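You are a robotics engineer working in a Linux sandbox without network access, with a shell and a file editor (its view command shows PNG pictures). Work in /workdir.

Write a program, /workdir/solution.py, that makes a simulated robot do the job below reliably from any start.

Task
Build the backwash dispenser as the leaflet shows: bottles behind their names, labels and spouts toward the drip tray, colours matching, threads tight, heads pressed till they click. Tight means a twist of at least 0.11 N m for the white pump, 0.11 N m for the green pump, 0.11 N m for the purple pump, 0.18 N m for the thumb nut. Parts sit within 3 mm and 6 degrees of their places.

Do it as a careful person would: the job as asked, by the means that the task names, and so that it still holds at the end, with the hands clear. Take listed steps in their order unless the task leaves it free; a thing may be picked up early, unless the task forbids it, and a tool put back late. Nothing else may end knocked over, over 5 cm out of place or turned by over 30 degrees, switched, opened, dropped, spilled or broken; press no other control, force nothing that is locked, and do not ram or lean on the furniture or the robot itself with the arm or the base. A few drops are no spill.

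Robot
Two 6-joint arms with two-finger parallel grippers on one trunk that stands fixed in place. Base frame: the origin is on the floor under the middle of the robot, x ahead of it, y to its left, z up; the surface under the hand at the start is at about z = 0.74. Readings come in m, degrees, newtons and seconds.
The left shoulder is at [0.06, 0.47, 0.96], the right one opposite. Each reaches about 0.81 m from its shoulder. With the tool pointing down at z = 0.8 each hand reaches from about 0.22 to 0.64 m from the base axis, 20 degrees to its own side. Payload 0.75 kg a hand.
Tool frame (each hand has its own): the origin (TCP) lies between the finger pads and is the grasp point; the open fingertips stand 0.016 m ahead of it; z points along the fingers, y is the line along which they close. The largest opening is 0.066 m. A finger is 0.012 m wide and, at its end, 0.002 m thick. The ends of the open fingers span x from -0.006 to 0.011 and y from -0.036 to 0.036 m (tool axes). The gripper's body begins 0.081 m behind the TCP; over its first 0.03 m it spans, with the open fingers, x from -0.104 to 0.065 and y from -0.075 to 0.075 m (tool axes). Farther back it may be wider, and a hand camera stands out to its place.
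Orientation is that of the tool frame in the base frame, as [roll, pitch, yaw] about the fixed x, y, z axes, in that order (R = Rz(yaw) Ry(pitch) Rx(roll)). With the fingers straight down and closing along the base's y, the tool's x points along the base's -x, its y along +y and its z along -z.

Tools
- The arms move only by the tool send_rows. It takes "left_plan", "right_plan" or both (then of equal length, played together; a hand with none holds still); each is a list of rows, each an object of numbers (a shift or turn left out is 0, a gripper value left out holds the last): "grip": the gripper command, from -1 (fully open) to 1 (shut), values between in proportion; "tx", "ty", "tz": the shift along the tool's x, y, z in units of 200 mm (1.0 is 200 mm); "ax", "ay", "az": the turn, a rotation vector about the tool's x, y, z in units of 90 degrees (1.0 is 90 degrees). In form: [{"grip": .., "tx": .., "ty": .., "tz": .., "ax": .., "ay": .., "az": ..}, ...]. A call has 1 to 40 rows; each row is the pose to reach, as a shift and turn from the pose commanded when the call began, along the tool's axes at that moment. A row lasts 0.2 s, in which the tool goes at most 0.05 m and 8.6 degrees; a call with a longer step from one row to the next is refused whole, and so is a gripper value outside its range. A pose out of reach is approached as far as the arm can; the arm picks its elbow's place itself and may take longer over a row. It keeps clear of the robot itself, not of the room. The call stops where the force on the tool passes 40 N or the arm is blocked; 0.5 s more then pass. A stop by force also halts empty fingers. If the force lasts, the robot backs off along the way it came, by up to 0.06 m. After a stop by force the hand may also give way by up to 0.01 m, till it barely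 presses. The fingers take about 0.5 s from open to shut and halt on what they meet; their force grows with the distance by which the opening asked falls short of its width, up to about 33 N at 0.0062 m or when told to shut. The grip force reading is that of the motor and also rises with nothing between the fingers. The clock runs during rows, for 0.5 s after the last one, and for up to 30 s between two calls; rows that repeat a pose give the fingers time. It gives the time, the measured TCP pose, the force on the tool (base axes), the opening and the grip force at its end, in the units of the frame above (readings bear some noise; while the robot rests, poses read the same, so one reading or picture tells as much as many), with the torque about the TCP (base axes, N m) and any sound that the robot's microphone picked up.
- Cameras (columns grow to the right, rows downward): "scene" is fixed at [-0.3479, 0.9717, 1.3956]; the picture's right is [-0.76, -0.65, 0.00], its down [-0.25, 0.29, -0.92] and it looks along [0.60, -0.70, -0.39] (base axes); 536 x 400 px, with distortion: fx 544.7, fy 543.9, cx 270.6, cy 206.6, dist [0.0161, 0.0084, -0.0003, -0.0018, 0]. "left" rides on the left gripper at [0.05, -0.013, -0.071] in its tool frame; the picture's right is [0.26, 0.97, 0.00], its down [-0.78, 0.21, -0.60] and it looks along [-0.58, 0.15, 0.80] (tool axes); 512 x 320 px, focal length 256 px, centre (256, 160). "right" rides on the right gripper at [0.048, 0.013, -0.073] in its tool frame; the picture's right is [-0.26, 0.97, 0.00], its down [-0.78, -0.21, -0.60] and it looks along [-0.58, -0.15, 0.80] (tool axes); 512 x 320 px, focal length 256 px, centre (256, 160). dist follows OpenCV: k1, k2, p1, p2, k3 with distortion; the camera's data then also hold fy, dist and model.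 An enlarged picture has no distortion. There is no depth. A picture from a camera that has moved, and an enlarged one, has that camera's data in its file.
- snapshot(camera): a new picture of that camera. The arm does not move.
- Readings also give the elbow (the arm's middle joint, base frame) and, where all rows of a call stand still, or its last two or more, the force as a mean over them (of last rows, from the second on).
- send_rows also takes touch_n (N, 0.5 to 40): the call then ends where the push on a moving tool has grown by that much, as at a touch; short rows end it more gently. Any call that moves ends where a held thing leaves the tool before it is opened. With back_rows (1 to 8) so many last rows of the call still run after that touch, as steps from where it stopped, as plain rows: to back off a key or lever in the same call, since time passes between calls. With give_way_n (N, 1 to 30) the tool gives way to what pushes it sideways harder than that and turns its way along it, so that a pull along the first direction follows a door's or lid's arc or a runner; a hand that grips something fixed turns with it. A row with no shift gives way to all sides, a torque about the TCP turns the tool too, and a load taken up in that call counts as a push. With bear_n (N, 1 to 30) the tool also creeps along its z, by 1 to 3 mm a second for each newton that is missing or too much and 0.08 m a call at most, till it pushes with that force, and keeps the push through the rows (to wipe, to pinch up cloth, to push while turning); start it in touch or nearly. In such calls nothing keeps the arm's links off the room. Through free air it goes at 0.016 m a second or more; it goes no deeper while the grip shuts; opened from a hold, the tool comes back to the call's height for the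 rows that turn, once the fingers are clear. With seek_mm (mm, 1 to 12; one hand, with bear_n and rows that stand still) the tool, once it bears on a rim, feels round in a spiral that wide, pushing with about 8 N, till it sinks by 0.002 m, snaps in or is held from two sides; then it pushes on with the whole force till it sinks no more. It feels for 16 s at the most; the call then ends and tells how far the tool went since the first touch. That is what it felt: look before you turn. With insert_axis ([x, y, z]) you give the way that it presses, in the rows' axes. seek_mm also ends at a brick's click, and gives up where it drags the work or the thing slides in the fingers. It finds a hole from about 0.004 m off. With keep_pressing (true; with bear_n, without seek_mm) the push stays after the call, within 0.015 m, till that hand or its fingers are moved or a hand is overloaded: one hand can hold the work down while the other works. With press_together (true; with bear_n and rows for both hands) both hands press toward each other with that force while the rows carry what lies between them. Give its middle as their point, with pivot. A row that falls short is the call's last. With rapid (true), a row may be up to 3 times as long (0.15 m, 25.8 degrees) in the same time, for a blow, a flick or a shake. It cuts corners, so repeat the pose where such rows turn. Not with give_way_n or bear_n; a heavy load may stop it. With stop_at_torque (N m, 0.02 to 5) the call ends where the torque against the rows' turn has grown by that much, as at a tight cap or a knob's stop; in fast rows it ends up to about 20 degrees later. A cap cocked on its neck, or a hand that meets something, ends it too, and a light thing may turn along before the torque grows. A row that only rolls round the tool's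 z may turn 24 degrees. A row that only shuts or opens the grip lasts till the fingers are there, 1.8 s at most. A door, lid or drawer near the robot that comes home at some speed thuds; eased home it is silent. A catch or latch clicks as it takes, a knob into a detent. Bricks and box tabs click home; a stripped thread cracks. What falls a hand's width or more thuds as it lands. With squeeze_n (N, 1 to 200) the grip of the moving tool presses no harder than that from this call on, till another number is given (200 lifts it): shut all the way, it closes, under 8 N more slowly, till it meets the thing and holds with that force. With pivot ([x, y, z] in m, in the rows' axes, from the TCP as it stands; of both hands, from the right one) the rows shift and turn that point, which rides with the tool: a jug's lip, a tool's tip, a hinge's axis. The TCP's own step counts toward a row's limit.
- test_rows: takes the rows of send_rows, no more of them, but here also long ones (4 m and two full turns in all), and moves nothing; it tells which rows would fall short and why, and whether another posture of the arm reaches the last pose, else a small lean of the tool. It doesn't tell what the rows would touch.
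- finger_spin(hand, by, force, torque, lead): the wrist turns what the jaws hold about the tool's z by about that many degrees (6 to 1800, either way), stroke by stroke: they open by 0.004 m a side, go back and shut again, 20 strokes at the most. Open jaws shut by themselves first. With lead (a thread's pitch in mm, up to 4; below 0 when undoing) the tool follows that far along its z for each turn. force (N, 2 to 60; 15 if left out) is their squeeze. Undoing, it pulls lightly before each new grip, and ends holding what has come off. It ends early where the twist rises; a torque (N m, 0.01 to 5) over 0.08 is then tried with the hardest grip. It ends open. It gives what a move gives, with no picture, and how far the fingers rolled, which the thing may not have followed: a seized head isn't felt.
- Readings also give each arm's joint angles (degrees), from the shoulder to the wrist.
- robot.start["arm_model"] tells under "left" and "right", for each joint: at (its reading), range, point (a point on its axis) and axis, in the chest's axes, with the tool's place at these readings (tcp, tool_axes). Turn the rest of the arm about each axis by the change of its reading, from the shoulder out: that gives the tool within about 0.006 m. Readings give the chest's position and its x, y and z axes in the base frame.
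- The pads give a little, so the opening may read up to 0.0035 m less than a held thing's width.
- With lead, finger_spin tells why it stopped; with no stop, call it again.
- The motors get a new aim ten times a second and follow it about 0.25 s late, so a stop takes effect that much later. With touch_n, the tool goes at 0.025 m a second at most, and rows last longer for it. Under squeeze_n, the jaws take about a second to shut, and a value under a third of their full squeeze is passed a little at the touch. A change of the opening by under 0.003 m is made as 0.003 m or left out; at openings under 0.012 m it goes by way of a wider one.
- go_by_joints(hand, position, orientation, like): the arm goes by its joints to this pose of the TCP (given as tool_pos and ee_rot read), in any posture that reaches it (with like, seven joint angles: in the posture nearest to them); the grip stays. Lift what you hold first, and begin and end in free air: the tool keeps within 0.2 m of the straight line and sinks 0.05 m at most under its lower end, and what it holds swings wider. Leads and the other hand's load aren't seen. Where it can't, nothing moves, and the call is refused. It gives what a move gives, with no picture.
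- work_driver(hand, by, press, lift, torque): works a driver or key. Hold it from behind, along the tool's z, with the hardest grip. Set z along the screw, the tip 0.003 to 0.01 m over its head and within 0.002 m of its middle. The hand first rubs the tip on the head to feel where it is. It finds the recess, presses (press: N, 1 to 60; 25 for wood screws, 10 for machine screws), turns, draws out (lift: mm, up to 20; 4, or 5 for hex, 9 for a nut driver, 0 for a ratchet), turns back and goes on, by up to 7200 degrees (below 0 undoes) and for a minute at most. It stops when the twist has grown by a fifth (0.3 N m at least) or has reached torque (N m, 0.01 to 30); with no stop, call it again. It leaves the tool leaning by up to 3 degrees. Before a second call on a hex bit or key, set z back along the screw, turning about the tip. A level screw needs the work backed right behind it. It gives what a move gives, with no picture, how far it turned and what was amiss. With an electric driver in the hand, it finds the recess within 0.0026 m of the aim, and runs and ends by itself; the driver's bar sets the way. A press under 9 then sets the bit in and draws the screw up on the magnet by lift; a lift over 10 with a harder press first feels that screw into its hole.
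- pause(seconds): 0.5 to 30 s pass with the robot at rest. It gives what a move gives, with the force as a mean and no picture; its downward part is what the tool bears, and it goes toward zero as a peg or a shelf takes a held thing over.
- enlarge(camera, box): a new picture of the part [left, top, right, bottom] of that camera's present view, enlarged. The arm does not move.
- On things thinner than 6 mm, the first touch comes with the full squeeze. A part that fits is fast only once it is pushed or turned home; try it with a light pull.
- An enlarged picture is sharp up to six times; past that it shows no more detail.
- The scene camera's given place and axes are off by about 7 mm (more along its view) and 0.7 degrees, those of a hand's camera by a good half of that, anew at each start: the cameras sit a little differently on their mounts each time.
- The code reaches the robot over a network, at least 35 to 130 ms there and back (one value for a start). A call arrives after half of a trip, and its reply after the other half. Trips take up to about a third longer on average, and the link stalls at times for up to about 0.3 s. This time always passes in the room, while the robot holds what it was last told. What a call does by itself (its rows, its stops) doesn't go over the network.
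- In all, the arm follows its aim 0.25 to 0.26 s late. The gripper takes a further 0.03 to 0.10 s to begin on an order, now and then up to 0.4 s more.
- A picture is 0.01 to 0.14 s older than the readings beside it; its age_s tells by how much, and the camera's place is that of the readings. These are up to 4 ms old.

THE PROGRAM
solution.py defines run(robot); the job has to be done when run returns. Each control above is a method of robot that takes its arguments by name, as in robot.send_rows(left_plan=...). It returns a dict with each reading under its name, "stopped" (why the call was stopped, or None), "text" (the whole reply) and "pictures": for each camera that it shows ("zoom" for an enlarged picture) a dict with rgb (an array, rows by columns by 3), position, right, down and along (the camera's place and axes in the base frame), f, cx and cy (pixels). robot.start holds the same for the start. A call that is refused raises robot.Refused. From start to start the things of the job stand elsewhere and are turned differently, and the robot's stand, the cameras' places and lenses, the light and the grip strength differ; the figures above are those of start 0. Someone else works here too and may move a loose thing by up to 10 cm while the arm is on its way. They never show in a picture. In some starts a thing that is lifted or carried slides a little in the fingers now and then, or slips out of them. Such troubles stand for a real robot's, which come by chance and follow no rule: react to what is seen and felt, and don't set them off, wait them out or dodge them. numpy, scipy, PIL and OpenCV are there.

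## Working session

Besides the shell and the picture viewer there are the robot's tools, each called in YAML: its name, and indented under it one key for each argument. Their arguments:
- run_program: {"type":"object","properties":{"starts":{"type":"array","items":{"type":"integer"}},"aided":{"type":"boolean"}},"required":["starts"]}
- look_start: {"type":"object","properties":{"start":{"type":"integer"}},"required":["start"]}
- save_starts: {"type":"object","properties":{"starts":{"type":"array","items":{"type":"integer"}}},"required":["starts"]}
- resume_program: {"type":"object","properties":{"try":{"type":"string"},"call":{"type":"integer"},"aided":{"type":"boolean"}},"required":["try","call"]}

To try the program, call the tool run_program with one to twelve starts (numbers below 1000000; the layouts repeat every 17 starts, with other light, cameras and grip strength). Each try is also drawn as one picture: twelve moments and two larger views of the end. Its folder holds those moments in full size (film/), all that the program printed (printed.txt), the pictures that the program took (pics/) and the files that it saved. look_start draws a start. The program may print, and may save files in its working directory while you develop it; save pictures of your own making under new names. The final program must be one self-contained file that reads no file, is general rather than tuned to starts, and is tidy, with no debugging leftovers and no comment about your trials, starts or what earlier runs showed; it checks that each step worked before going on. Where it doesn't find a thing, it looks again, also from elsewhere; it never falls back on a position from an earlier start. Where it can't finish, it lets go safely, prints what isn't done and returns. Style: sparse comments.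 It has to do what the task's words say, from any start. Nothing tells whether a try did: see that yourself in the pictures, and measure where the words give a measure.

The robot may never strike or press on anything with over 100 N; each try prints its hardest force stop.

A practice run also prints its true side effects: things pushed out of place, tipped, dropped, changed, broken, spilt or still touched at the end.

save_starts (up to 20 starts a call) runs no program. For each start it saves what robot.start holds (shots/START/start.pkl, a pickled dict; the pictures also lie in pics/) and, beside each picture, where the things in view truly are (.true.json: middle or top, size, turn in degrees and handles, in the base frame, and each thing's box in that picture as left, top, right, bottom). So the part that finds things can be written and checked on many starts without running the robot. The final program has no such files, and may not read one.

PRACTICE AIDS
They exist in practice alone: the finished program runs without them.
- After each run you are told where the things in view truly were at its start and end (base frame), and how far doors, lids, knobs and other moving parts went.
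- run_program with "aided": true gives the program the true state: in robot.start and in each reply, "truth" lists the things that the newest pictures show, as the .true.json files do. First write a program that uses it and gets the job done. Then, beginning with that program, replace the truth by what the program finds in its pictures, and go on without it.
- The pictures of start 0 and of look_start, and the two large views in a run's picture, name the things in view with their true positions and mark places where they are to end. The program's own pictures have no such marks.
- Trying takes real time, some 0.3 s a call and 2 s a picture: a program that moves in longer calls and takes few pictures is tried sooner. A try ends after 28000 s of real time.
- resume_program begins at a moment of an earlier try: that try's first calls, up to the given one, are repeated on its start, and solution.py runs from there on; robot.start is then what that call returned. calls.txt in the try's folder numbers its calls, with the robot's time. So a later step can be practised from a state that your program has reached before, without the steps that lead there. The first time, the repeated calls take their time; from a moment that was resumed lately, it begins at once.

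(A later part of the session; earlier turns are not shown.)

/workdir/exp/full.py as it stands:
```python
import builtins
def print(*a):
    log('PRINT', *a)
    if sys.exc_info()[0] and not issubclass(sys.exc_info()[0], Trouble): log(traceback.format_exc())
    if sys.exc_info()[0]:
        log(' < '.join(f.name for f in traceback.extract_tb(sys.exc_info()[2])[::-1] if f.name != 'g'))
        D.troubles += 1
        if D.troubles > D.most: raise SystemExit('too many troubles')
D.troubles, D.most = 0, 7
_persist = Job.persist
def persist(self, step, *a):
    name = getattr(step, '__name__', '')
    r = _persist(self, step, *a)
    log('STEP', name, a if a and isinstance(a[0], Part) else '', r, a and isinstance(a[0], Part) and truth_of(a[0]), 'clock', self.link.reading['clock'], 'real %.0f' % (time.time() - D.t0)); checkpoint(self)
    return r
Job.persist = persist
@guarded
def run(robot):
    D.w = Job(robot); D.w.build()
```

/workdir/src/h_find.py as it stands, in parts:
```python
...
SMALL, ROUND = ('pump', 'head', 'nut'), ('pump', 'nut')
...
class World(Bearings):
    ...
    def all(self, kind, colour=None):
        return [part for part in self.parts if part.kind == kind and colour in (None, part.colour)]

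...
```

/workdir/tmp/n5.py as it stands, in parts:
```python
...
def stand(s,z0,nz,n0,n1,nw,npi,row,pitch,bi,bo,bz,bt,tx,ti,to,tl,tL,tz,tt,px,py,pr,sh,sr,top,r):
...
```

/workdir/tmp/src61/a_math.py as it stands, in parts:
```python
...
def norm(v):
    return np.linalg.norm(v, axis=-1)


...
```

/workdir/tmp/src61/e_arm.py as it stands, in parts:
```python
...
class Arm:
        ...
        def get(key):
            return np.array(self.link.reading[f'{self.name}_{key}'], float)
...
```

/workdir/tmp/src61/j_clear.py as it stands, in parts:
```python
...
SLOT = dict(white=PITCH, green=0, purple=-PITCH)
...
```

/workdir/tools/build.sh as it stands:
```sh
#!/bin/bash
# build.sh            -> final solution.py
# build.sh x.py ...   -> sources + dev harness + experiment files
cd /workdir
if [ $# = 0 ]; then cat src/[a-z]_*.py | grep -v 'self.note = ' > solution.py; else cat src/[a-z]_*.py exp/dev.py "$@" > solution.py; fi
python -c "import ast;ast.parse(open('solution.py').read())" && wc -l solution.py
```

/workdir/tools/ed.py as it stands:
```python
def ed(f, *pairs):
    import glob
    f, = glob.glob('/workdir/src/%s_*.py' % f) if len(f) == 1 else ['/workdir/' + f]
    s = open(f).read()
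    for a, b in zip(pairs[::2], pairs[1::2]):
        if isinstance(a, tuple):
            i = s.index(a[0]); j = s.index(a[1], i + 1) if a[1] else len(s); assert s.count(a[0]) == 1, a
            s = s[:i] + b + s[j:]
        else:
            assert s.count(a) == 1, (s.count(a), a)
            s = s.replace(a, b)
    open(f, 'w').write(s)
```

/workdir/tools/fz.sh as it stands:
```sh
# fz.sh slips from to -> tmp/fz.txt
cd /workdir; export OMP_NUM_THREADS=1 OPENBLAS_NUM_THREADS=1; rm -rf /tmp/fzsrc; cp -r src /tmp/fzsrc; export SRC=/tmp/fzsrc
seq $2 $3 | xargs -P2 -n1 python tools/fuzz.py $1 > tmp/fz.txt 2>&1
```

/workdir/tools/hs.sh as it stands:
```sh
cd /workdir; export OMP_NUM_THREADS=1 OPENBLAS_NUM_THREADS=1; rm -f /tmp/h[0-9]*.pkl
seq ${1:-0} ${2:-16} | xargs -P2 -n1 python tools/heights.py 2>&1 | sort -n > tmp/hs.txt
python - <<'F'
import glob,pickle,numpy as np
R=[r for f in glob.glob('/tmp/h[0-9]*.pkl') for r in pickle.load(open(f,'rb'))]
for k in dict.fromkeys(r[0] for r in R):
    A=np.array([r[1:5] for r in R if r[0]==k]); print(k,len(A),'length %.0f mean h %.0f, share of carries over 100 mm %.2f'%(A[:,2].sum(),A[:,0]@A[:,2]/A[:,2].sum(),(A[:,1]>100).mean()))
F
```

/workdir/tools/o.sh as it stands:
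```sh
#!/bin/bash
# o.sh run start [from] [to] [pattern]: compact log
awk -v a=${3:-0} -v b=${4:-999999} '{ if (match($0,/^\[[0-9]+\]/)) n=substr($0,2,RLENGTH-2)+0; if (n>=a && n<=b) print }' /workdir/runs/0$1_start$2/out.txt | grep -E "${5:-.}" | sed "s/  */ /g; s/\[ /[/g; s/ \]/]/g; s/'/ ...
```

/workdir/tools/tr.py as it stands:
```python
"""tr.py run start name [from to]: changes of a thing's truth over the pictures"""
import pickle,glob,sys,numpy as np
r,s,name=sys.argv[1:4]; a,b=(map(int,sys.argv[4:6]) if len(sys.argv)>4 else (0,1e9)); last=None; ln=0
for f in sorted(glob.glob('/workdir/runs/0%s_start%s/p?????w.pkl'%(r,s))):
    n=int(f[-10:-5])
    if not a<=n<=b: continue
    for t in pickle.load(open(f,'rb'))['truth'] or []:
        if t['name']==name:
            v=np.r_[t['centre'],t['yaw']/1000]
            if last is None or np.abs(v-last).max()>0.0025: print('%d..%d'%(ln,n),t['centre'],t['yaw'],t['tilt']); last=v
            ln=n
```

View /workdir/tmp/a.png

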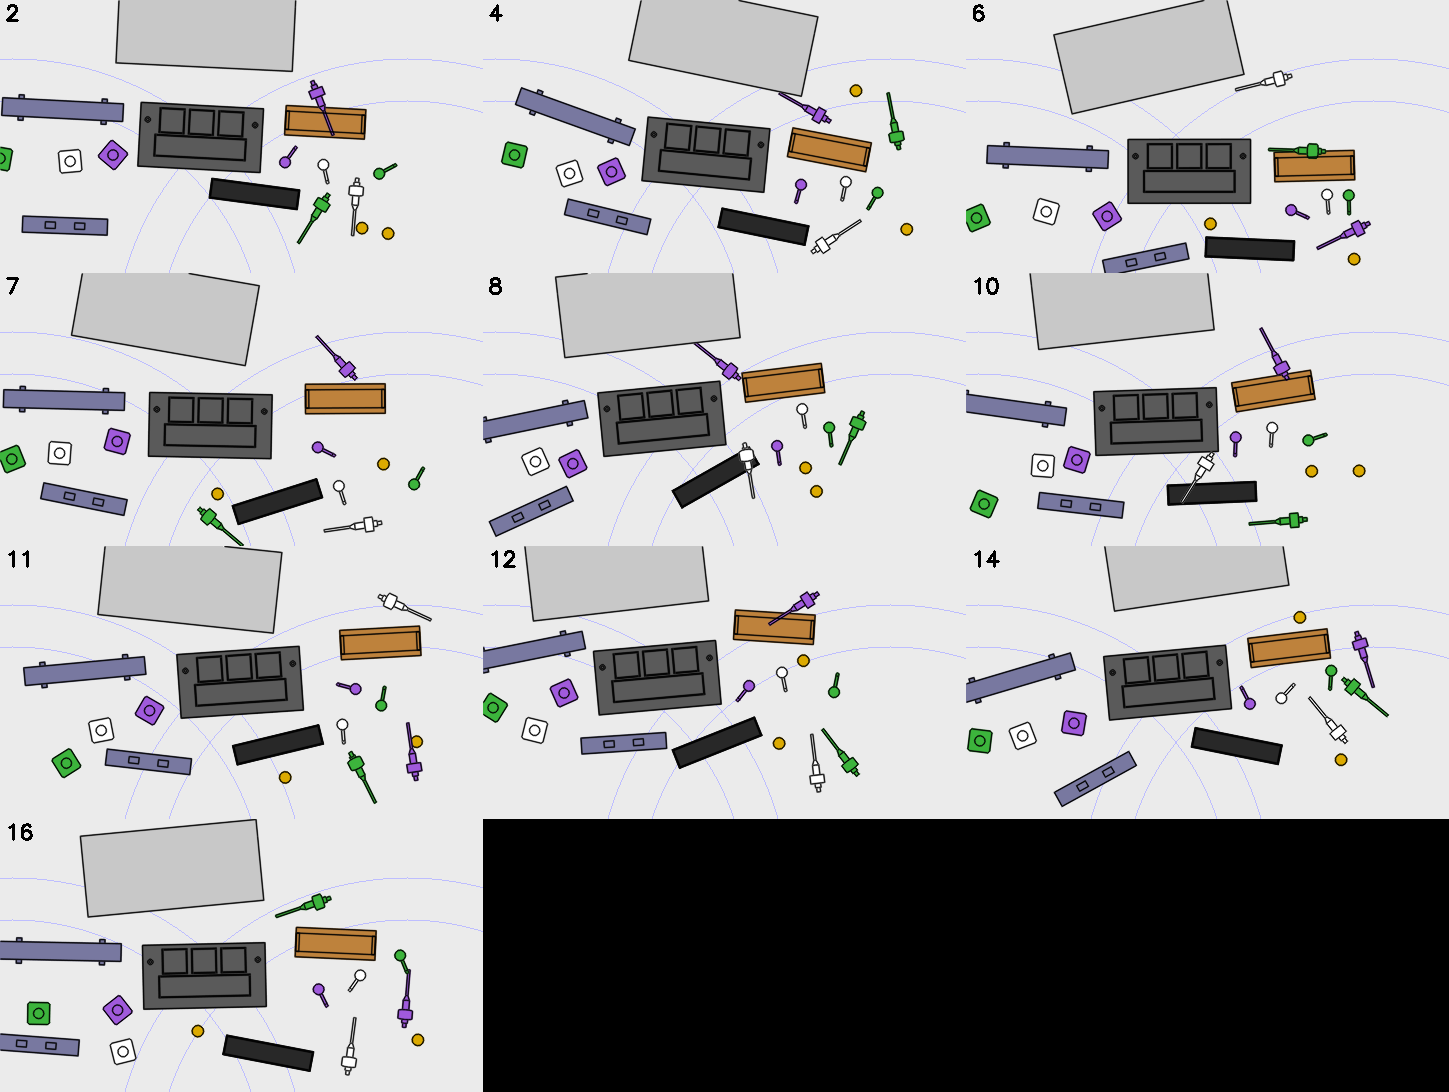

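```bash
cd /workdir && cat > tmp/ed63.py <<'E'
from ed import ed
ed('l', """            parts = sorted(self.all(kind), key=lambda part: part.colour != 'green' if kind in SMALL else SLOT.get(part.colour, 0))
""", """            parts = sorted(self.all(kind), key=lambda part: part.colour != 'green' if kind in SMALL else norm(part.p - self.stand.p))
""")
ed('f', """        stages = [(self.low_ways, 16, margin), (self.ways, 25, margin), (self.ways, 10, margin), (self.ways, 10, -1)]
        for source, wanted, margin in stages[not arm.held:]:
""", """        stages = [(self.low_ways, 16, margin), (self.low_ways, 10, margin - 0.03)] * bool(arm.held)
        for source, wanted, margin in stages + [(self.ways, 25, margin), (self.ways, 10, margin), (self.ways, 10, -1)]:
""")
E
PYTHONPATH=tools python tmp/ed63.py && bash tools/hs.sh && cat tmp/hs.txt
```

```text
tray 17 length 341 mean h 48, share of carries over 100 mm 0.00
grid 20 length 786 mean h 65, share of carries over 100 mm 0.10
bottle 62 length 2671 mean h 59, share of carries over 100 mm 0.03
pump 7 length 391 mean h 52, share of carries over 100 mm 0.00
0 tra 46/49 l20 i9; gri 41/49 l20 i8; gri 50/56 l13 i12; pbot 41/50 l24 i12; pbot 67/79 l24 i12; wbot 55/72 l39 i21; gbot 45/49 l19 i15; gbot 53/72 l66 i11; | 
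1 tra 48/49 l19 i11; gri 51/56 l23 i7; gri 43/52 l13 i12; gri 50/56 l13 i12; pbot 65/80 l35 i16; wbot 66/79 l34 i21; gbot 55/72 l48 i5; | 
2 tra 48/50 l17 i14; gri 48/56 l42 i4; pbot 41/49 l19 i12; pbot 67/79 l22 i12; wbot 68/80 l29 i20; gbot 55/72 l67 i11; | 
3 tra 47/50 l16 i13; gri 50/56 l23 i2; pbot 67/80 l30 i14; wbot 67/80 l35 i19; gbot 78/150 l126 i11; | 
4 tra 43/49 l22 i11; gri 47/56 l28 i10; pbot 41/49 l16 i12; pbot 67/80 l24 i12; wbot 68/80 l30 i19; gbot 53/72 l64 i17; | 
5 tra 45/48 l23 i7; gri 53/56 l21 i8; pbot 62/72 l35 i22; wbot 56/72 l36 i19; gbot 56/72 l66 i9; | 
6 tra 45/49 l22 i9; gri 51/56 l23 i6; pbot 67/80 l30 i16; wbot 66/78 l39 i17; gbot 104/133 l70 i12; | 
7 tra 61/75 l25 i9; gri 49/63 l92 i9; pbot 41/49 l39 i12; pbot 64/78 l25 i9; wbot 55/72 l40 i20; gbot 53/72 l67 i11; | 
8 tra 43/47 l17 i12; gri 129/146 l104 i8; pbot 65/80 l33 i18; wbot 68/80 l29 i20; gbot 50/72 l86 i16; | 
9 tra 48/49 l20 i9; gri 51/56 l21 i9; pbot 65/80 l32 i19; wbot 68/80 l29 i19; gbot 56/72 l69 i11; | 
10 tra 47/50 l22 i10; gri 38/56 l99 i8; pbot 67/77 l29 i19; wbot 68/80 l27 i17; gbot 64/76 l58 i9; | 
11 tra 47/49 l18 i11; gri 48/56 l29 i10; pbot 40/49 l49 i12; pbot 66/76 l28 i12; wbot 65/79 l35 i18; gbot 38/49 l109 i11; gbot 62/72 l31 i12; | 
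12 tra 45/49 l19 i10; gri 50/56 l16 i12; pbot 41/49 l37 i12; pbot 62/76 l52 i12; wbot 67/79 l30 i17; gbot 63/77 l50 i22; | 
13 tra 48/49 l17 i9; gri 66/78 l33 i8; pbot 65/78 l30 i19; wbot 65/76 l62 i20; gbot 54/72 l67 i10; | 
14 tra 47/50 l21 i10; gri 33/56 l84 i6; pbot 41/49 l17 i12; pbot 67/79 l24 i12; wbot 67/80 l36 i18; gbot 53/72 l66 i11; | 
15 tra 48/50 l20 i11; gri 50/56 l25 i8; pbot 42/49 l29 i12; pbot 67/80 l20 i12; wbot 62/75 l48 i22; gbot 54/72 l53 i14; | 
16 tra 48/50 l22 i8; gri 152/205 l63 i11; pbot 38/49 l31 i12; pbot 62/75 l51 i12; wbot 69/80 l27 i9; gbot 52/72 l96 i12; | 
```

```bash
cd /workdir && bash tools/fz.sh 0 0 7; cut -c1-260 tmp/fz.txt; tools/build.sh exp/spies.py exp/full.py; df -h /workdir | tail -1
```

```text
0 L0 ok 98s pumG:R6> tra:R9 gri:L4> botP:L3> botG:L7> bar:L15 nut:R1> heaG:R6> heaW:R3>
1 L1 hit 100s [cannot find: [green bottle]. <survey<explore] pumG:L5> slide MOVE botG [360 354 802] nut:R1> pumP:R10> slide HIT pumG in swing<stroke<screw pumW:R2> heaG:R4> heaP:R5> heaW:R2>
3 L3 ok 101s bar:L6> nut:R2> pumW:R3> pumP:R4> MOVE heaG [ 492 -391  749] heaG:R3> slide heaW:R3> slide
2 L2 ok 118s botP:L3> nut:R1> slide pumP:R4> MOVE pumP [ 367 -213  755] pumW:R3> heaG:R4> heaP:R3> heaW:R1>
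4 L4 ok 86s botP:L1> bar:L19 nut:R2> MOVE heaP [ 511 -311  749] heaW:R2>
5 L5 ok 104s pumG:L18> nut:R1> MOVE nut [ 343 -379  748] slide pumW:R3> MOVE pumW [ 601 -552  754] pumW:R3> heaW:R2>
6 L6 ok 102s nut:R2> pumP:R2> heaP:R1> heaG:R4> pumW:R6> heaW:R3> MOVE heaW [ 385 -406  750] heaW:R2> pumG:R9>
7 L7 ok 76s botP:L2> MOVE botP [363  60 802] MOVE pumP [ 749 -233  752] heaG:R2> heaW:R2>
3026 solution.py
/dev/vda        252G   19G   63G  24% /
```

run_program:
  starts: [200,201,202,203,204,205,206,207,208,209]
  aided: true

```text
start 200: the program ran to its end; ended at 2174 s after 1461 calls; force stops 0; side effects: none; picture: runs/049_start200/film.png
truly, at the start (base frame, m): shampoo refill bottle middle [0.453, 0.391, 0.802], turned 158.0 degrees; conditioner refill bottle middle [0.353, 0.499, 0.802], turned 16.0 degrees; toner refill bottle middle [0.452, 0.268, 0.802], turned -102.0 degrees; locking bar middle [0.562, 0.413, 0.758], turned -88.0 degrees; drip tray middle [0.355, 0.003, 0.749], turned -83.0 degrees; drip grid middle [0.343, 0.267, 0.755], turned 68.0 degrees; white pump middle [0.62, -0.375, 0.752], turned -100.0 degrees; white pump head middle [0.502, -0.228, 0.749], turned -105.0 degrees; green pump middle [0.335, -0.095, 0.76], turned 162.0 degrees; green pump head middle [0.536, -0.413, 0.749], turned 167.0 degrees; purple pump middle [0.411, -0.102, 0.755], turned -18.0 degrees; purple pump head middle [0.488, -0.165, 0.749], turned -80.0 degrees; thumb nut middle [0.378, -0.237, 0.748], turned -46.0 degrees; thumb nut middle [0.7, -0.139, 0.748], turned -100.0 degrees; dispenser stand middle [0.536, 0.069, 0.804], turned -87.0 degrees; bar rest middle [0.562, 0.413, 0.747], turned -88.0 degrees
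truly, at the end (base frame, m): shampoo refill bottle middle [0.57, 0.14, 0.814], turned -89.0 degrees; conditioner refill bottle middle [0.572, 0.071, 0.814], turned -89.0 degrees; toner refill bottle middle [0.575, 0.001, 0.814], turned -89.0 degrees; locking bar middle [0.573, 0.07, 0.852], turned -88.0 degrees; drip tray middle [0.511, 0.068, 0.761], turned -88.0 degrees; drip grid middle [0.51, 0.068, 0.771], turned 93.0 degrees; white pump middle [0.57, 0.14, 0.833], turned -139.0 degrees; white pump head middle [0.553, 0.139, 0.901], turned -88.0 degrees; green pump middle [0.572, 0.071, 0.833], turned -149.0 degrees; green pump head middle [0.555, 0.07, 0.901], turned -88.0 degrees; purple pump middle [0.575, 0.001, 0.833], turned 40.0 degrees; purple pump head middle [0.559, 0.0, 0.901], turned -88.0 degrees; thumb nut middle [0.577, -0.057, 0.864], turned -2.0 degrees; thumb nut middle [0.567, 0.198, 0.864], turned -53.0 degrees

start 201: the program ran to its end; ended at 2434 s after 1536 calls; force stops 0; side effects: none; picture: runs/049_start201/film.png
truly, at the start (base frame, m): shampoo refill bottle middle [0.449, 0.366, 0.802], turned -69.0 degrees; conditioner refill bottle middle [0.437, 0.468, 0.802], turned -97.0 degrees; toner refill bottle middle [0.479, 0.244, 0.802], turned -99.0 degrees; locking bar middle [0.584, 0.379, 0.758], turned -74.0 degrees; drip tray middle [0.419, -0.142, 0.749], turned -102.0 degrees; drip grid middle [0.34, 0.192, 0.755], turned 118.0 degrees; white pump middle [0.477, -0.366, 0.755], turned 39.0 degrees; white pump head middle [0.543, -0.268, 0.749], turned 44.0 degrees; green pump middle [0.53, -0.455, 0.755], turned -132.0 degrees; green pump head middle [0.577, -0.374, 0.749], turned -94.0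 degrees; purple pump middle [0.62, -0.455, 0.755], turned -164.0 degrees; purple pump head middle [0.533, -0.174, 0.749], turned 117.0 degrees; thumb nut middle [0.392, -0.392, 0.748], turned 132.0 degrees; thumb nut middle [0.731, -0.295, 0.748], turned 17.0 degrees; dispenser stand middle [0.565, 0.016, 0.804], turned -84.0 degrees; pump holder middle [0.652, -0.276, 0.796], turned -84.0 degrees
truly, at the end (base frame, m): shampoo refill bottle middle [0.559, 0.085, 0.814], turned -85.0 degrees; conditioner refill bottle middle [0.566, 0.015, 0.814], turned -86.0 degrees; toner refill bottle middle [0.573, -0.055, 0.814], turned -86.0 degrees; locking bar middle [0.566, 0.016, 0.852], turned -84.0 degrees; drip tray middle [0.505, 0.009, 0.761], turned -84.0 degrees; drip grid middle [0.506, 0.009, 0.771], turned -84.0 degrees; white pump middle [0.559, 0.085, 0.833], turned -158.0 degrees; white pump head middle [0.543, 0.083, 0.901], turned -84.0 degrees; green pump middle [0.566, 0.015, 0.833], turned -149.0 degrees; green pump head middle [0.549, 0.013, 0.901], turned -84.0 degrees; purple pump middle [0.573, -0.055, 0.833], turned -167.0 degrees; purple pump head middle [0.557, -0.056, 0.901], turned -84.0 degrees; thumb nut middle [0.579, -0.112, 0.864], turned -176.0 degrees; thumb nut middle [0.553, 0.142, 0.864], turned 2.0 degrees

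start 202: the program ran to its end; ended at 2404 s after 1449 calls; force stops 0; side effects: none; picture: runs/049_start202/film.png
truly, at the start (base frame, m): shampoo refill bottle middle [0.579, 0.346, 0.802], turned -178.0 degrees; conditioner refill bottle middle [0.429, 0.375, 0.802], turned -92.0 degrees; toner refill bottle middle [0.556, 0.233, 0.802], turned -98.0 degrees; locking bar middle [0.664, 0.34, 0.758], turned -95.0 degrees; drip tray middle [0.354, -0.126, 0.749], turned 65.0 degrees; drip grid middle [0.354, 0.179, 0.755], turned -116.0 degrees; white pump middle [0.248, -0.345, 0.755], turned 91.0 degrees; white pump head middle [0.433, -0.292, 0.749], turned -64.0 degrees; green pump middle [0.67, -0.33, 0.755], turned -8.0 degrees; green pump head middle [0.422, -0.379, 0.749], turned -82.0 degrees; purple pump middle [0.379, -0.171, 0.767], turned -146.0 degrees; purple pump head middle [0.467, -0.201, 0.749], turned 103.0 degrees; thumb nut middle [0.513, -0.461, 0.748], turned -4.0 degrees; thumb nut middle [0.651, -0.29, 0.748], turned -179.0 degrees; pump holder middle [0.556, -0.315, 0.796], turned -86.0 degrees; dispenser stand middle [0.525, 0.007, 0.804], turned -95.0 degrees
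truly, at the end (base frame, m): shampoo refill bottle middle [0.522, 0.09, 0.814], turned -83.0 degrees; conditioner refill bottle middle [0.532, 0.021, 0.814], turned -83.0 degrees; toner refill bottle middle [0.541, -0.048, 0.814], turned -83.0 degrees; locking bar middle [0.532, 0.021, 0.852], turned -82.0 degrees; drip tray middle [0.472, 0.012, 0.761], turned 98.0 degrees; drip grid middle [0.473, 0.012, 0.771], turned -82.0 degrees; white pump middle [0.522, 0.09, 0.833], turned -134.0 degrees; white pump head middle [0.505, 0.088, 0.901], turned -82.0 degrees; green pump middle [0.532, 0.021, 0.833], turned -174.0 degrees; green pump head middle [0.515, 0.019, 0.901], turned -82.0 degrees; purple pump middle [0.541, -0.048, 0.833], turned -104.0 degrees; purple pump head middle [0.525, -0.05, 0.901], turned -82.0 degrees; thumb nut middle [0.549, -0.106, 0.864], turned -19.0 degrees; thumb nut middle [0.513, 0.148, 0.864], turned -177.0 degrees; pump holder middle [0.554, -0.316, 0.796], turned -88.0 degrees

start 203: the program ran to its end; ended at 2294 s after 1465 calls; force stops 0; side effects: none; picture: runs/049_start203/film.png
truly, at the start (base frame, m): shampoo refill bottle middle [0.347, 0.208, 0.802], turned -76.0 degrees; conditioner refill bottle middle [0.438, 0.409, 0.802], turned 89.0 degrees; toner refill bottle middle [0.446, 0.221, 0.802], turned 128.0 degrees; locking bar middle [0.582, 0.355, 0.758], turned -91.0 degrees; drip tray middle [0.341, -0.14, 0.749], turned -101.0 degrees; drip grid middle [0.362, 0.411, 0.755], turned -94.0 degrees; white pump middle [0.354, -0.334, 0.752], turned -7.0 degrees; white pump head middle [0.51, -0.348, 0.749], turned -125.0 degrees; green pump middle [0.688, -0.222, 0.752],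 turned -71.0 degrees; purple pump middle [0.468, -0.465, 0.753], turned -3.0 degrees; purple pump head middle [0.475, -0.265, 0.749], turned -65.0 degrees; thumb nut middle [0.396, 0.03, 0.748], turned -4.0 degrees; thumb nut middle [0.375, -0.494, 0.748], turned -66.0 degrees; dispenser stand middle [0.523, 0.013, 0.804], turned -90.0 degrees; pump holder middle [0.601, -0.302, 0.796], turned -92.0 degrees
truly, at the end (base frame, m): shampoo refill bottle middle [0.558, 0.083, 0.814], turned -90.0 degrees; conditioner refill bottle middle [0.559, 0.013, 0.814], turned -90.0 degrees; toner refill bottle middle [0.559, -0.057, 0.814], turned -91.0 degrees; locking bar middle [0.559, 0.014, 0.852], turned -89.0 degrees; drip tray middle [0.499, 0.012, 0.761], turned -90.0 degrees; drip grid middle [0.499, 0.011, 0.771], turned -90.0 degrees; white pump middle [0.558, 0.083, 0.833], turned 179.0 degrees; white pump head middle [0.541, 0.083, 0.901], turned -90.0 degrees; green pump middle [0.559, 0.013, 0.833], turned 22.0 degrees; green pump head middle [0.543, 0.012, 0.901], turned -90.0 degrees; purple pump middle [0.559, -0.057, 0.833], turned -173.0 degrees; purple pump head middle [0.543, -0.057, 0.901], turned -89.0 degrees; thumb nut middle [0.558, 0.141, 0.864], turned -15.0 degrees; thumb nut middle [0.56, -0.115, 0.864], turned -122.0 degrees

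start 204: the program ran to its end; ended at 2489 s after 1633 calls; force stops 0; side effects: none; picture: runs/049_start204/film.png
truly, at the start (base frame, m): shampoo refill bottle middle [0.527, 0.346, 0.802], turned -87.0 degrees; conditioner refill bottle middle [0.449, 0.448, 0.802], turned 71.0 degrees; toner refill bottle middle [0.583, 0.26, 0.802], turned -82.0 degrees; locking bar middle [0.669, 0.354, 0.758], turned -84.0 degrees; drip tray middle [0.426, -0.145, 0.749], turned -87.0 degrees; drip grid middle [0.395, 0.218, 0.755], turned -103.0 degrees; white pump middle [0.452, -0.434, 0.755], turned 64.0 degrees; white pump head middle [0.572, -0.353, 0.749], turned -44.0 degrees; green pump middle [0.472, -0.069, 0.759], turned 120.0 degrees; green pump head middle [0.665, -0.503, 0.749], turned -13.0 degrees; purple pump middle [0.394, -0.481, 0.755], turned 49.0 degrees; purple pump head middle [0.556, -0.277, 0.749], turned -96.0 degrees; thumb nut middle [0.386, -0.377, 0.748], turned -159.0 degrees; thumb nut middle [0.442, -0.318, 0.748], turned -112.0 degrees; dispenser stand middle [0.593, -0.007, 0.804], turned -87.0 degrees; pump holder middle [0.664, -0.303, 0.796], turned -87.0 degrees
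truly, at the end (base frame, m): shampoo refill bottle middle [0.576, 0.077, 0.814], turned -75.0 degrees; conditioner refill bottle middle [0.596, 0.01, 0.814], turned -75.0 degrees; toner refill bottle middle [0.616, -0.056, 0.814], turned -74.0 degrees; locking bar middle [0.596, 0.01, 0.852], turned -73.0 degrees; drip tray middle [0.537, -0.008, 0.761], turned -74.0 degrees; drip grid middle [0.536, -0.007, 0.771], turned -74.0 degrees; white pump middle [0.576, 0.077, 0.833], turned -155.0 degrees; white pump head middle [0.56, 0.073, 0.901], turned -74.0 degrees; green pump middle [0.596, 0.01, 0.833], turned -164.0 degrees; green pump head middle [0.58, 0.005, 0.901], turned -73.0 degrees; purple pump middle [0.616, -0.056, 0.833], turned -172.0 degrees; purple pump head middle [0.6, -0.061, 0.901], turned -74.0 degrees; thumb nut middle [0.632, -0.113, 0.864], turned 137.0 degrees; thumb nut middle [0.56, 0.133, 0.864], turned -118.0 degrees

start 205: the program ran to its end; ended at 2677 s after 1746 calls; force stops 0; side effects: none; picture: runs/049_start205/film.png
truly, at the start (base frame, m): shampoo refill bottle middle [0.517, 0.447, 0.802], turned -103.0 degrees; conditioner refill bottle middle [0.425, 0.418, 0.802], turned -135.0 degrees; toner refill bottle middle [0.468, 0.328, 0.802], turned -51.0 degrees; locking bar middle [0.606, 0.432, 0.758], turned -86.0 degrees; drip tray middle [0.444, -0.038, 0.749], turned -86.0 degrees; drip grid middle [0.394, 0.212, 0.755], turned -84.0 degrees; white pump middle [0.421, -0.258, 0.752], turned -41.0 degrees; white pump head middle [0.587, -0.234, 0.749], turned -75.0 degrees; green pump middle [0.442, 0.061, 0.761], turned -6.0 degrees; green pump head middle [0.568, -0.397, 0.749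], turned 81.0 degrees; purple pump middle [0.741, -0.227, 0.759], turned -81.0 degrees; purple pump head middle [0.596, -0.179, 0.749], turned -99.0 degrees; thumb nut middle [0.469, -0.178, 0.748], turned 158.0 degrees; thumb nut middle [0.47, -0.368, 0.748], turned -144.0 degrees; dispenser stand middle [0.588, 0.102, 0.804], turned -88.0 degrees
truly, at the end (base frame, m): shampoo refill bottle middle [0.576, 0.176, 0.814], turned -83.0 degrees; conditioner refill bottle middle [0.587, 0.106, 0.814], turned -83.0 degrees; toner refill bottle middle [0.598, 0.037, 0.814], turned -83.0 degrees; locking bar middle [0.587, 0.106, 0.852], turned -81.0 degrees; drip tray middle [0.527, 0.097, 0.761], turned -81.0 degrees; drip grid middle [0.528, 0.096, 0.771], turned -81.0 degrees; white pump middle [0.576, 0.176, 0.833], turned -161.0 degrees; white pump head middle [0.56, 0.173, 0.901], turned -81.0 degrees; green pump middle [0.587, 0.106, 0.833], turned 78.0 degrees; green pump head middle [0.571, 0.104, 0.901], turned -82.0 degrees; purple pump middle [0.598, 0.037, 0.833], turned 168.0 degrees; purple pump head middle [0.581, 0.035, 0.901], turned -82.0 degrees; thumb nut middle [0.567, 0.233, 0.864], turned 145.0 degrees; thumb nut middle [0.607, -0.02, 0.864], turned -74.0 degrees

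start 206: the program ran to its end; ended at 2722 s after 1666 calls; force stops 0; side effects: none; picture: runs/049_start206/film.png
truly, at the start (base frame, m): shampoo refill bottle middle [0.517, 0.334, 0.802], turned -85.0 degrees; conditioner refill bottle middle [0.525, 0.501, 0.802], turned -10.0 degrees; toner refill bottle middle [0.532, 0.232, 0.802], turned -130.0 degrees; locking bar middle [0.648, 0.342, 0.758], turned -93.0 degrees; drip tray middle [0.433, -0.097, 0.749], turned 82.0 degrees; drip grid middle [0.371, 0.336, 0.755], turned 88.0 degrees; white pump middle [0.41, -0.349, 0.752], turned 175.0 degrees; white pump head middle [0.497, -0.28, 0.749], turned -78.0 degrees; green pump middle [0.383, -0.25, 0.752], turned 148.0 degrees; green pump head middle [0.495, -0.416, 0.749], turned 27.0 degrees; purple pump middle [0.645, -0.273, 0.756], turned -93.0 degrees; purple pump head middle [0.533, -0.194, 0.749], turned 54.0 degrees; thumb nut middle [0.358, -0.361, 0.748], turned 86.0 degrees; thumb nut middle [0.345, -0.423, 0.748], turned 5.0 degrees; pump holder middle [0.613, -0.282, 0.796], turned -93.0 degrees; dispenser stand middle [0.574, 0.021, 0.804], turned -93.0 degrees
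truly, at the end (base frame, m): shampoo refill bottle middle [0.565, 0.103, 0.814], turned -80.0 degrees; conditioner refill bottle middle [0.578, 0.035, 0.814], turned -81.0 degrees; toner refill bottle middle [0.591, -0.034, 0.814], turned -81.0 degrees; locking bar middle [0.578, 0.035, 0.852], turned -80.0 degrees; drip tray middle [0.519, 0.023, 0.761], turned 100.0 degrees; drip grid middle [0.519, 0.022, 0.771], turned 100.0 degrees; white pump middle [0.565, 0.103, 0.833], turned 179.0 degrees; white pump head middle [0.549, 0.1, 0.901], turned -80.0 degrees; green pump middle [0.578, 0.035, 0.833], turned -162.0 degrees; green pump head middle [0.562, 0.032, 0.901], turned -81.0 degrees; purple pump middle [0.591, -0.034, 0.833], turned -172.0 degrees; purple pump head middle [0.575, -0.038, 0.901], turned -79.0 degrees; thumb nut middle [0.601, -0.091, 0.864], turned -178.0 degrees; thumb nut middle [0.555, 0.16, 0.864], turned 29.0 degrees

start 207: the program ran to its end; ended at 2048 s after 1359 calls; force stops 0; side effects: none; picture: runs/049_start207/film.png
truly, at the start (base frame, m): shampoo refill bottle middle [0.472, 0.312, 0.802], turned -81.0 degrees; conditioner refill bottle middle [0.392, 0.343, 0.802], turned 121.0 degrees; toner refill bottle middle [0.409, 0.141, 0.802], turned -81.0 degrees; locking bar middle [0.576, 0.283, 0.758], turned -97.0 degrees; drip tray middle [0.391, -0.148, 0.749], turned -92.0 degrees; drip grid middle [0.285, -0.088, 0.755], turned 85.0 degrees; white pump middle [0.601, -0.5, 0.752], turned 1.0 degrees; green pump middle [0.339, -0.456, 0.752], turned -64.0 degrees; green pump head middle [0.465, -0.398, 0.749], turned -89.0 degrees; purple pump middle [0.276, -0.436, 0.755], turned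 69.0 degrees; purple pump head middle [0.459, -0.288, 0.749], turned 60.0 degrees; thumb nut middle [0.269, -0.384, 0.748], turned -100.0 degrees; thumb nut middle [0.528, -0.492, 0.748], turned 112.0 degrees; pump holder middle [0.57, -0.333, 0.796], turned -93.0 degrees; dispenser stand middle [0.529, -0.031, 0.804], turned -93.0 degrees; bar rest middle [0.576, 0.283, 0.747], turned -97.0 degrees
truly, at the end (base frame, m): shampoo refill bottle middle [0.569, 0.037, 0.814], turned -94.0 degrees; conditioner refill bottle middle [0.566, -0.032, 0.814], turned -94.0 degrees; toner refill bottle middle [0.562, -0.102, 0.814], turned -93.0 degrees; locking bar middle [0.566, -0.032, 0.852], turned -93.0 degrees; drip tray middle [0.504, -0.03, 0.761], turned -93.0 degrees; drip grid middle [0.503, -0.031, 0.771], turned 87.0 degrees; white pump middle [0.569, 0.037, 0.833], turned -165.0 degrees; white pump head middle [0.552, 0.038, 0.901], turned -93.0 degrees; green pump middle [0.566, -0.032, 0.833], turned -123.0 degrees; green pump head middle [0.549, -0.032, 0.901], turned -93.0 degrees; purple pump middle [0.562, -0.102, 0.833], turned -176.0 degrees; purple pump head middle [0.546, -0.101, 0.901], turned -93.0 degrees; thumb nut middle [0.559, -0.161, 0.864], turned 172.0 degrees; thumb nut middle [0.572, 0.095, 0.864], turned 114.0 degrees; pump holder middle [0.57, -0.333, 0.796], turned -93.0 degrees

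start 208: the program ran to its end; ended at 2218 s after 1460 calls; force stops 0; side effects: none; picture: runs/049_start208/film.png
truly, at the start (base frame, m): shampoo refill bottle middle [0.488, 0.295, 0.802], turned -72.0 degrees; conditioner refill bottle middle [0.532, 0.426, 0.802], turned -13.0 degrees; toner refill bottle middle [0.492, 0.195, 0.802], turned -66.0 degrees; locking bar middle [0.621, 0.284, 0.758], turned -110.0 degrees; drip tray middle [0.356, -0.161, 0.749], turned -101.0 degrees; drip grid middle [0.384, 0.208, 0.755], turned -103.0 degrees; white pump middle [0.338, -0.335, 0.755], turned -57.0 degrees; white pump head middle [0.452, -0.354, 0.749], turned -101.0 degrees; green pump middle [0.613, -0.471, 0.752], turned 11.0 degrees; green pump head middle [0.428, -0.425, 0.749], turned -120.0 degrees; purple pump middle [0.648, -0.263, 0.755], turned -31.0 degrees; purple pump head middle [0.445, -0.246, 0.749], turned -105.0 degrees; thumb nut middle [0.685, -0.387, 0.748], turned -142.0 degrees; thumb nut middle [0.355, -0.508, 0.748], turned 88.0 degrees; pump holder middle [0.546, -0.321, 0.796], turned -101.0 degrees; dispenser stand middle [0.53, -0.026, 0.804], turned -96.0 degrees
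truly, at the end (base frame, m): shampoo refill bottle middle [0.575, 0.039, 0.814], turned -98.0 degrees; conditioner refill bottle middle [0.567, -0.03, 0.814], turned -98.0 degrees; toner refill bottle middle [0.559, -0.1, 0.814], turned -98.0 degrees; locking bar middle [0.567, -0.03, 0.852], turned -96.0 degrees; drip tray middle [0.506, -0.023, 0.761], turned -97.0 degrees; drip grid middle [0.506, -0.023, 0.771], turned -96.0 degrees; white pump middle [0.575, 0.039, 0.833], turned -167.0 degrees; white pump head middle [0.558, 0.041, 0.901], turned -97.0 degrees; green pump middle [0.567, -0.03, 0.833], turned -88.0 degrees; green pump head middle [0.55, -0.029, 0.901], turned -96.0 degrees; purple pump middle [0.559, -0.1, 0.833], turned 52.0 degrees; purple pump head middle [0.542, -0.098, 0.901], turned -96.0 degrees; thumb nut middle [0.581, 0.097, 0.864], turned -170.0 degrees; thumb nut middle [0.552, -0.157, 0.864], turned 146.0 degrees; pump holder middle [0.545, -0.323, 0.796], turned -102.0 degrees

start 209: the program ran to its end; ended at 2076 s after 1396 calls; force stops 0; side effects: none; picture: runs/049_start209/film.png
truly, at the start (base frame, m): shampoo refill bottle middle [0.489, 0.361, 0.802], turned -104.0 degrees; conditioner refill bottle middle [0.412, 0.49, 0.802], turned -46.0 degrees; toner refill bottle middle [0.504, 0.281, 0.802], turned -77.0 degrees; locking bar middle [0.627, 0.368, 0.758], turned -90.0 degrees; drip tray middle [0.339, -0.11, 0.749], turned -80.0 degrees; drip grid middle [0.346, 0.184, 0.755], turned -99.0 degrees; white pump middle [0.656, -0.515, 0.755], turned -65.0 degrees; white pump head middle [0.414, -0.29, 0.749], turned -56.0 degrees; green pump middle [0.645, 0.09, 0.755], turned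 112.0 degrees; green pump head middle [0.485, -0.429, 0.749], turned 4.0 degrees; purple pump middle [0.408, -0.001, 0.755], turned 93.0 degrees; purple pump head middle [0.553, -0.152, 0.749], turned -85.0 degrees; thumb nut middle [0.42, -0.209, 0.748], turned -56.0 degrees; thumb nut middle [0.364, -0.398, 0.748], turned 87.0 degrees; pump holder middle [0.627, -0.303, 0.796], turned -83.0 degrees; dispenser stand middle [0.537, 0.038, 0.804], turned -88.0 degrees
truly, at the end (base frame, m): shampoo refill bottle middle [0.532, 0.113, 0.814], turned -85.0 degrees; conditioner refill bottle middle [0.541, 0.044, 0.814], turned -84.0 degrees; toner refill bottle middle [0.55, -0.026, 0.814], turned -84.0 degrees; locking bar middle [0.541, 0.044, 0.852], turned -83.0 degrees; drip tray middle [0.48, 0.037, 0.761], turned -83.0 degrees; drip grid middle [0.48, 0.037, 0.771], turned -83.0 degrees; white pump middle [0.532, 0.113, 0.833], turned 165.0 degrees; white pump head middle [0.516, 0.111, 0.901], turned -84.0 degrees; green pump middle [0.541, 0.044, 0.833], turned 119.0 degrees; green pump head middle [0.525, 0.042, 0.901], turned -82.0 degrees; purple pump middle [0.55, -0.026, 0.833], turned 164.0 degrees; purple pump head middle [0.533, -0.028, 0.901], turned -83.0 degrees; thumb nut middle [0.525, 0.171, 0.864], turned -65.0 degrees; thumb nut middle [0.557, -0.083, 0.864], turned 147.0 degrees
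```

```bash
cd /workdir; for s in 200 201 202 203 204 205 206 207 208 209; do echo "== $s"; W=170 tools/o.sh 49 $s 0 99999 "PRINT|Error|left the tool"; done
```

```text
== 200
== 201
== 202
== 203
[174] * send_rows stopped in row 7 (left hand): the held thing left the tool; the commanded pose is now the thud
[174] PRINT Trouble: the grid slipped out.
[196] * send_rows stopped in row 6 (left hand): the held thing left the tool; the commanded pose is now the thud
[196] PRINT Trouble: the grid slipped out.
[215] * send_rows stopped in row 10 (left hand): the held thing left the tool; the commanded pose is now the None
[215] PRINT Trouble: the grid slipped out.
== 204
== 205
== 206
[192] PRINT Trouble: the tray does not sit right.
== 207
== 208
[275] * send_rows stopped in row 11 (right hand): the held thing left the tool; the commanded pose is now th None
[275] PRINT Trouble: the purple bottle slipped out.
== 209
```

```bash
cd /workdir && W=190 tools/o.sh 49 203 155 240 | cut -c1-190 | head -120; python tools/tr.py 49 203 'drip grid' | head -30
```

```text
[155] measure (0.95 158, [0.09 -0.64 -1.06] mm [0.15 -1.64 -0.73] deg, sd, [0.17 0.28 0.34] mm [0.18 0.42 0.1] deg, gap 2.0, ([0.9, -1. , 5.6]))
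[155] sight [1.68 -0.29 0.75 -0.52 -2. 0.34] sc 0.95 F [0.9 -1. 5.6] err [0.6 -1. -0.] tilt 0
[162] sight [2.16 0.15 1. -0.29 -2.28 0.17] sc 0.94 F [4.6 -4.2 -1.1] err [0.2 -1.4 0.2] tilt 0
[162] STEP fit (tray,) True ([0.497, 0.014, 0.761], [0.752, 0.77], -90.0, 0) clock 218.9 real 217
[162] checkpoint 162
[162] plan ==== grid left cost 1.7 direct grasp [0. 41.6 28.8] yaw -90.0 tilt 155.0 lean 25/25 q [12. 23. 128. -37. 43. -46.] [-37. 53. 61. -25. 52. -117.]
[166] track (True, grid, 0.97 56, [0.08 -0.68 -0.] mm [0. 0.01 -0.08] deg, [0. 0. -0.05] mm [0.02 0.01 0.01] deg)
[168] track (True, grid, 0.95 51, [0.61 0.53 -0.01] mm [0.01 0.02 0.03] deg, [0.03 0. -0.39] mm [0.04 0.04 0.02] deg)
[171] take (True, grid, gap 13.3 of 14.0, [0.66 0. -1.19] mm [0.11 0.42 0.27] deg)
[173] measure (0.96 30, [0.12 0.17 0.61] mm [-0.12 -0.32 0.21] deg, sd, [0.49 0.34 0.67] mm [1.41 0.6 0.72] deg, gap 13.3, ([-0.9, -0.5, -3.4]))
[174] * send_rows stopped in row 7 (left hand): the held thing left the tool; the commanded pose is now the thud
[174] PRINT Trouble: the grid slipped out.
[174] send < follow < travel < go < carry < bring < install < fit < attempt
[181] discover (left, 179, [])
[184] recheck (True, grid, False, [365.3 411.1 740.9] yaw 173.7 tilt 0.4)
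[184] plan ==== grid left cost 1.8 direct grasp [0. -41.6 28.8] yaw 90.0 tilt 155.0 lean 25/25 q [12. 24. 126. -36. 44. -45.] [-37. 53. 61. -25. 52. -117.]
[186] track (True, grid, 0.97 57, [0.96 0.6 -1.05] mm [-0.33 -1.23 -0.14] deg, [0. -0.01 -0.13] mm [0. 0. -0.] deg)
[188] track (True, grid, 0.96 49, [0.37 -0.6 -0.32] mm [-0.4 -0.34 -0.02] deg, [-0.01 -0. -0.1] mm [0. -0. 0.] deg)
[193] take (True, grid, gap 13.3 of 14.0, [0.91 0.08 -1.49] mm [0.48 0.27 -0.11] deg)
[195] measure (0.96 30, [0.78 0.12 0.73] mm [0.18 0.15 -0.05] deg, sd, [0.49 0.34 0.67] mm [1.4 0.6 0.71] deg, gap 13.3, ([0.3, 0.3, -3.2]))
[196] * send_rows stopped in row 6 (left hand): the held thing left the tool; the commanded pose is now the thud
[196] PRINT Trouble: the grid slipped out.
[196] send < follow < travel < go < carry < bring < install < fit < attempt
[202] discover (left, 201, [])
[205] recheck (True, grid, False, [359.4 409.1 739.9] yaw -178.0 tilt 0.5)
[205] plan ==== grid left cost 1.8 direct grasp [0. -41.6 28.8] yaw 90.0 tilt 155.0 lean 25/25 q [12. 21. 132. -41. 39. -47.] [-37. 53. 61. -25. 52. -117.]
[207] track (True, grid, 0.97 57, [1.11 0.39 0.18] mm [-0.08 -1.6 -0.08] deg, [-0. -0.01 0.] mm [0. -0. -0.] deg)
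[209] track (True, grid, 0.95 50, [0.36 -0.15 -0.77] mm [-0.12 -0.35 -0.04] deg, [-0.01 0. -0.15] mm [-0. -0. 0.] deg)
[214] take (True, grid, gap 13.3 of 14.0, [1.52 0. -1.28] mm [0.02 0.21 0.02] deg)
[215] * send_rows stopped in row 10 (left hand): the held thing left the tool; the commanded pose is now the None
[215] PRINT Trouble: the grid slipped out.
[215] send < follow < slide < lift < fetch < bring < install < fit < attempt
[221] discover (left, 220, [])
[224] recheck (True, grid, False, [358.5 409.6 741.5] yaw -179.6 tilt 2.1)
[224] plan ==== grid left cost 1.9 direct grasp [0. -41.6 28.8] yaw 90.0 tilt 155.0 lean 25/25 q [13. 21. 133. -42. 38. -44.] [-37. 53. 61. -25. 52. -117.]
[226] track (True, grid, 0.97 57, [1.85 0.05 -1.16] mm [0.11 -2.14 -0.16] deg, [0.01 -0.01 -0.12] mm [0. 0. -0.] deg)
[228] track (True, grid, 0.96 51, [0.44 -0.05 -0.89] mm [-0.21 -1.49 0.01] deg, [0.01 -0. -0.05] mm [0. 0. 0.] deg)
[233] take (True, grid, gap 13.3 of 14.0, [1.41 0. -1.96] mm [-0.07 0.2 -0.44] deg)
[235] measure (0.95 29, [0.91 0.18 0.13] mm [0.39 0.16 -0.72] deg, sd, [0.5 0.35 0.67] mm [1.4 0.6 0.7] deg, gap 13.3, ([0. , 0. , -3.4]))
[237] measure (0.97 30, [0.54 -0. 0.32] mm [0.04 -6.51 0.33] deg, sd, [0.43 0.35 0.67] mm [1.39 0.61 0.69] deg, gap 13.3, ([-4.9, 4.2, 0.3]))
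[239] measure (0.97 30, [0.12 -0. -0.18] mm [-0.2 0.06 -0.04] deg, sd, [0.42 0.34 0.67] mm [1.39 0.61 0.69] deg, gap 13.3, ([5.7, -4.3, -1.8]))
0..5 [0.362, 0.411, 0.755] -94.0 0
168..173 [0.363, 0.409, 0.804] -95.0 0
173..179 [0.364, 0.411, 0.755] -96.0 0
188..195 [0.364, 0.407, 0.802] -97.0 1
195..201 [0.358, 0.409, 0.755] -88.0 0
228..235 [0.358, 0.407, 0.803] -90.0 1
235..237 [0.5, 0.021, 0.799] -90.0 7
237..239 [0.501, 0.014, 0.807] -89.0 0
243..246 [0.497, 0.012, 0.797] -90.0 2
247..277 [0.499, 0.012, 0.772] -90.0 3
```

```bash
cd /workdir && W=190 tools/o.sh 49 206 150 215 | cut -c1-190 | head -80; python tools/tr.py 49 206 'drip tray' | head -30
```

```text
[165] sink False [0.3 -0.6 3.7 0.7 -0.4 -0.1] [-1.1 2. -1.2]
[166] wiggle (([1.4, 1.1, 1.1, 0.4, 0. , -0.5]), array([2.1, -0.6, 5.7]))
[172] sink False [1.6 0.3 2.2 -0.2 1.1 -0.2] [-1.8 4. 4.6]
[173] wiggle (([2. , 1.2, -0. , 0.9, 0.9, -0.3]), array([2.4, -1.8, 7.4]))
[176] measure (0.87 165, [-0.9 -0.59 -1.03] mm [-0.13 0.6 -0.08] deg, sd, [0.16 0.34 0.37] mm [0.19 0.45 0.09] deg, gap 1.8, ([2.4, -1.8, 7.4]))
[176] sight [-1. -2.4 1.19 -0.77 -0.29 -0.27] sc 0.87 F [2.4 -1.8 7.4] err [2.2 -0.5 -2.6] tilt 2
[183] sight [1.02 -1.59 3.61 -1.64 -1.44 0.28] sc 0.94 F [2.6 -2.6 -1.2] err [0.3 -0.4 -0.1] tilt 2
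[187] find_stand (left, 0.89, [-2.3 -2.03 -1.64] mm [-0.3 0.11 -0.17] deg, [567.9 23.4 740.] yaw -3.0 tilt 0.0)
[189] find_stand (right, 0.93, [0.31 -1. 0.19] mm [0.06 -0.02 0.09] deg, [567.9 23.4 740.] yaw -3.0 tilt 0.0)
[192] sight [1.11 -2.17 3.53 -1.87 -1.39 0.32] sc 0.86 F [1.2 -2.8 -1.7] err [0.2 0.2 -0.2] tilt 2
[192] examine (False, tray)
[192] PRINT Trouble: the tray does not sit right.
[192] install < fit < attempt
[197] find_stand (left, 0.89, [-1.32 -1.42 -0.54] mm [-0.46 -0.14 -0.32] deg, [567.9 23.4 740.] yaw -3.0 tilt 0.0)
[199] find_stand (right, 0.91, [-1.41 -2.76 -1.81] mm [-0.27 0.28 -0.1] deg, [567.9 23.4 740.] yaw -3.0 tilt 0.0)
[202] sight [0.76 -1.77 3.65 -1.87 -1.51 0.54] sc 0.88 F [0.1 0. -2.] err [0.6 -0.2 -0.1] tilt 2
[202] examine (False, tray)
[206] recheck (True, tray, False, [542.6 28.6 755.6] yaw 177.5 tilt 2.4)
[206] plan ==== tray left cost 6.5 direct grasp [6.2 -103.7 21.7] yaw 180.0 tilt 165.0 lean 14/15 q [-38. 53. 60. 8. 55. 139.] [-37. 53. 62. 7. 51. 140.]
[208] track (True, tray, 0.98 65, [-0.67 1.79 -2.18] mm [1.06 1.48 -0.34] deg, [-0.01 -0. -0.2] mm [-0. -0. 0.] deg)
[210] track (True, tray, 0.95 42, [-0.72 0.51 1.18] mm [0.18 4.51 0.02] deg, [-0.05 -0. 0.16] mm [0. -0.01 0.01] deg)
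[213] take (True, tray, gap 1.8 of 2.5, [-0.17 0.12 1.28] mm [1.06 0.33 0.1] deg)
[215] measure (0.88 32, [-0.69 0.1 -0.46] mm [0.37 0.77 -0.77] deg, sd, [0.71 0.38 1.87] mm [0.98 1.68 0.43] deg, gap 1.8, ([0.8, 0.3, -2.7]))
0..5 [0.433, -0.097, 0.749] 82.0 0
130..134 [0.435, -0.096, 0.793] 83.0 1
134..136 [0.55, 0.018, 0.797] 87.0 2
136..138 [0.551, 0.02, 0.8] 87.0 7
142..145 [0.548, 0.022, 0.778] 89.0 2
146..174 [0.549, 0.025, 0.764] 87.0 2
210..215 [0.547, 0.025, 0.802] 88.0 5
215..217 [0.55, 0.023, 0.792] 87.0 9
221..224 [0.549, 0.019, 0.777] 87.0 1
225..241 [0.549, 0.021, 0.762] 87.0 1
467..480 [0.518, 0.023, 0.761] 100.0 0
```

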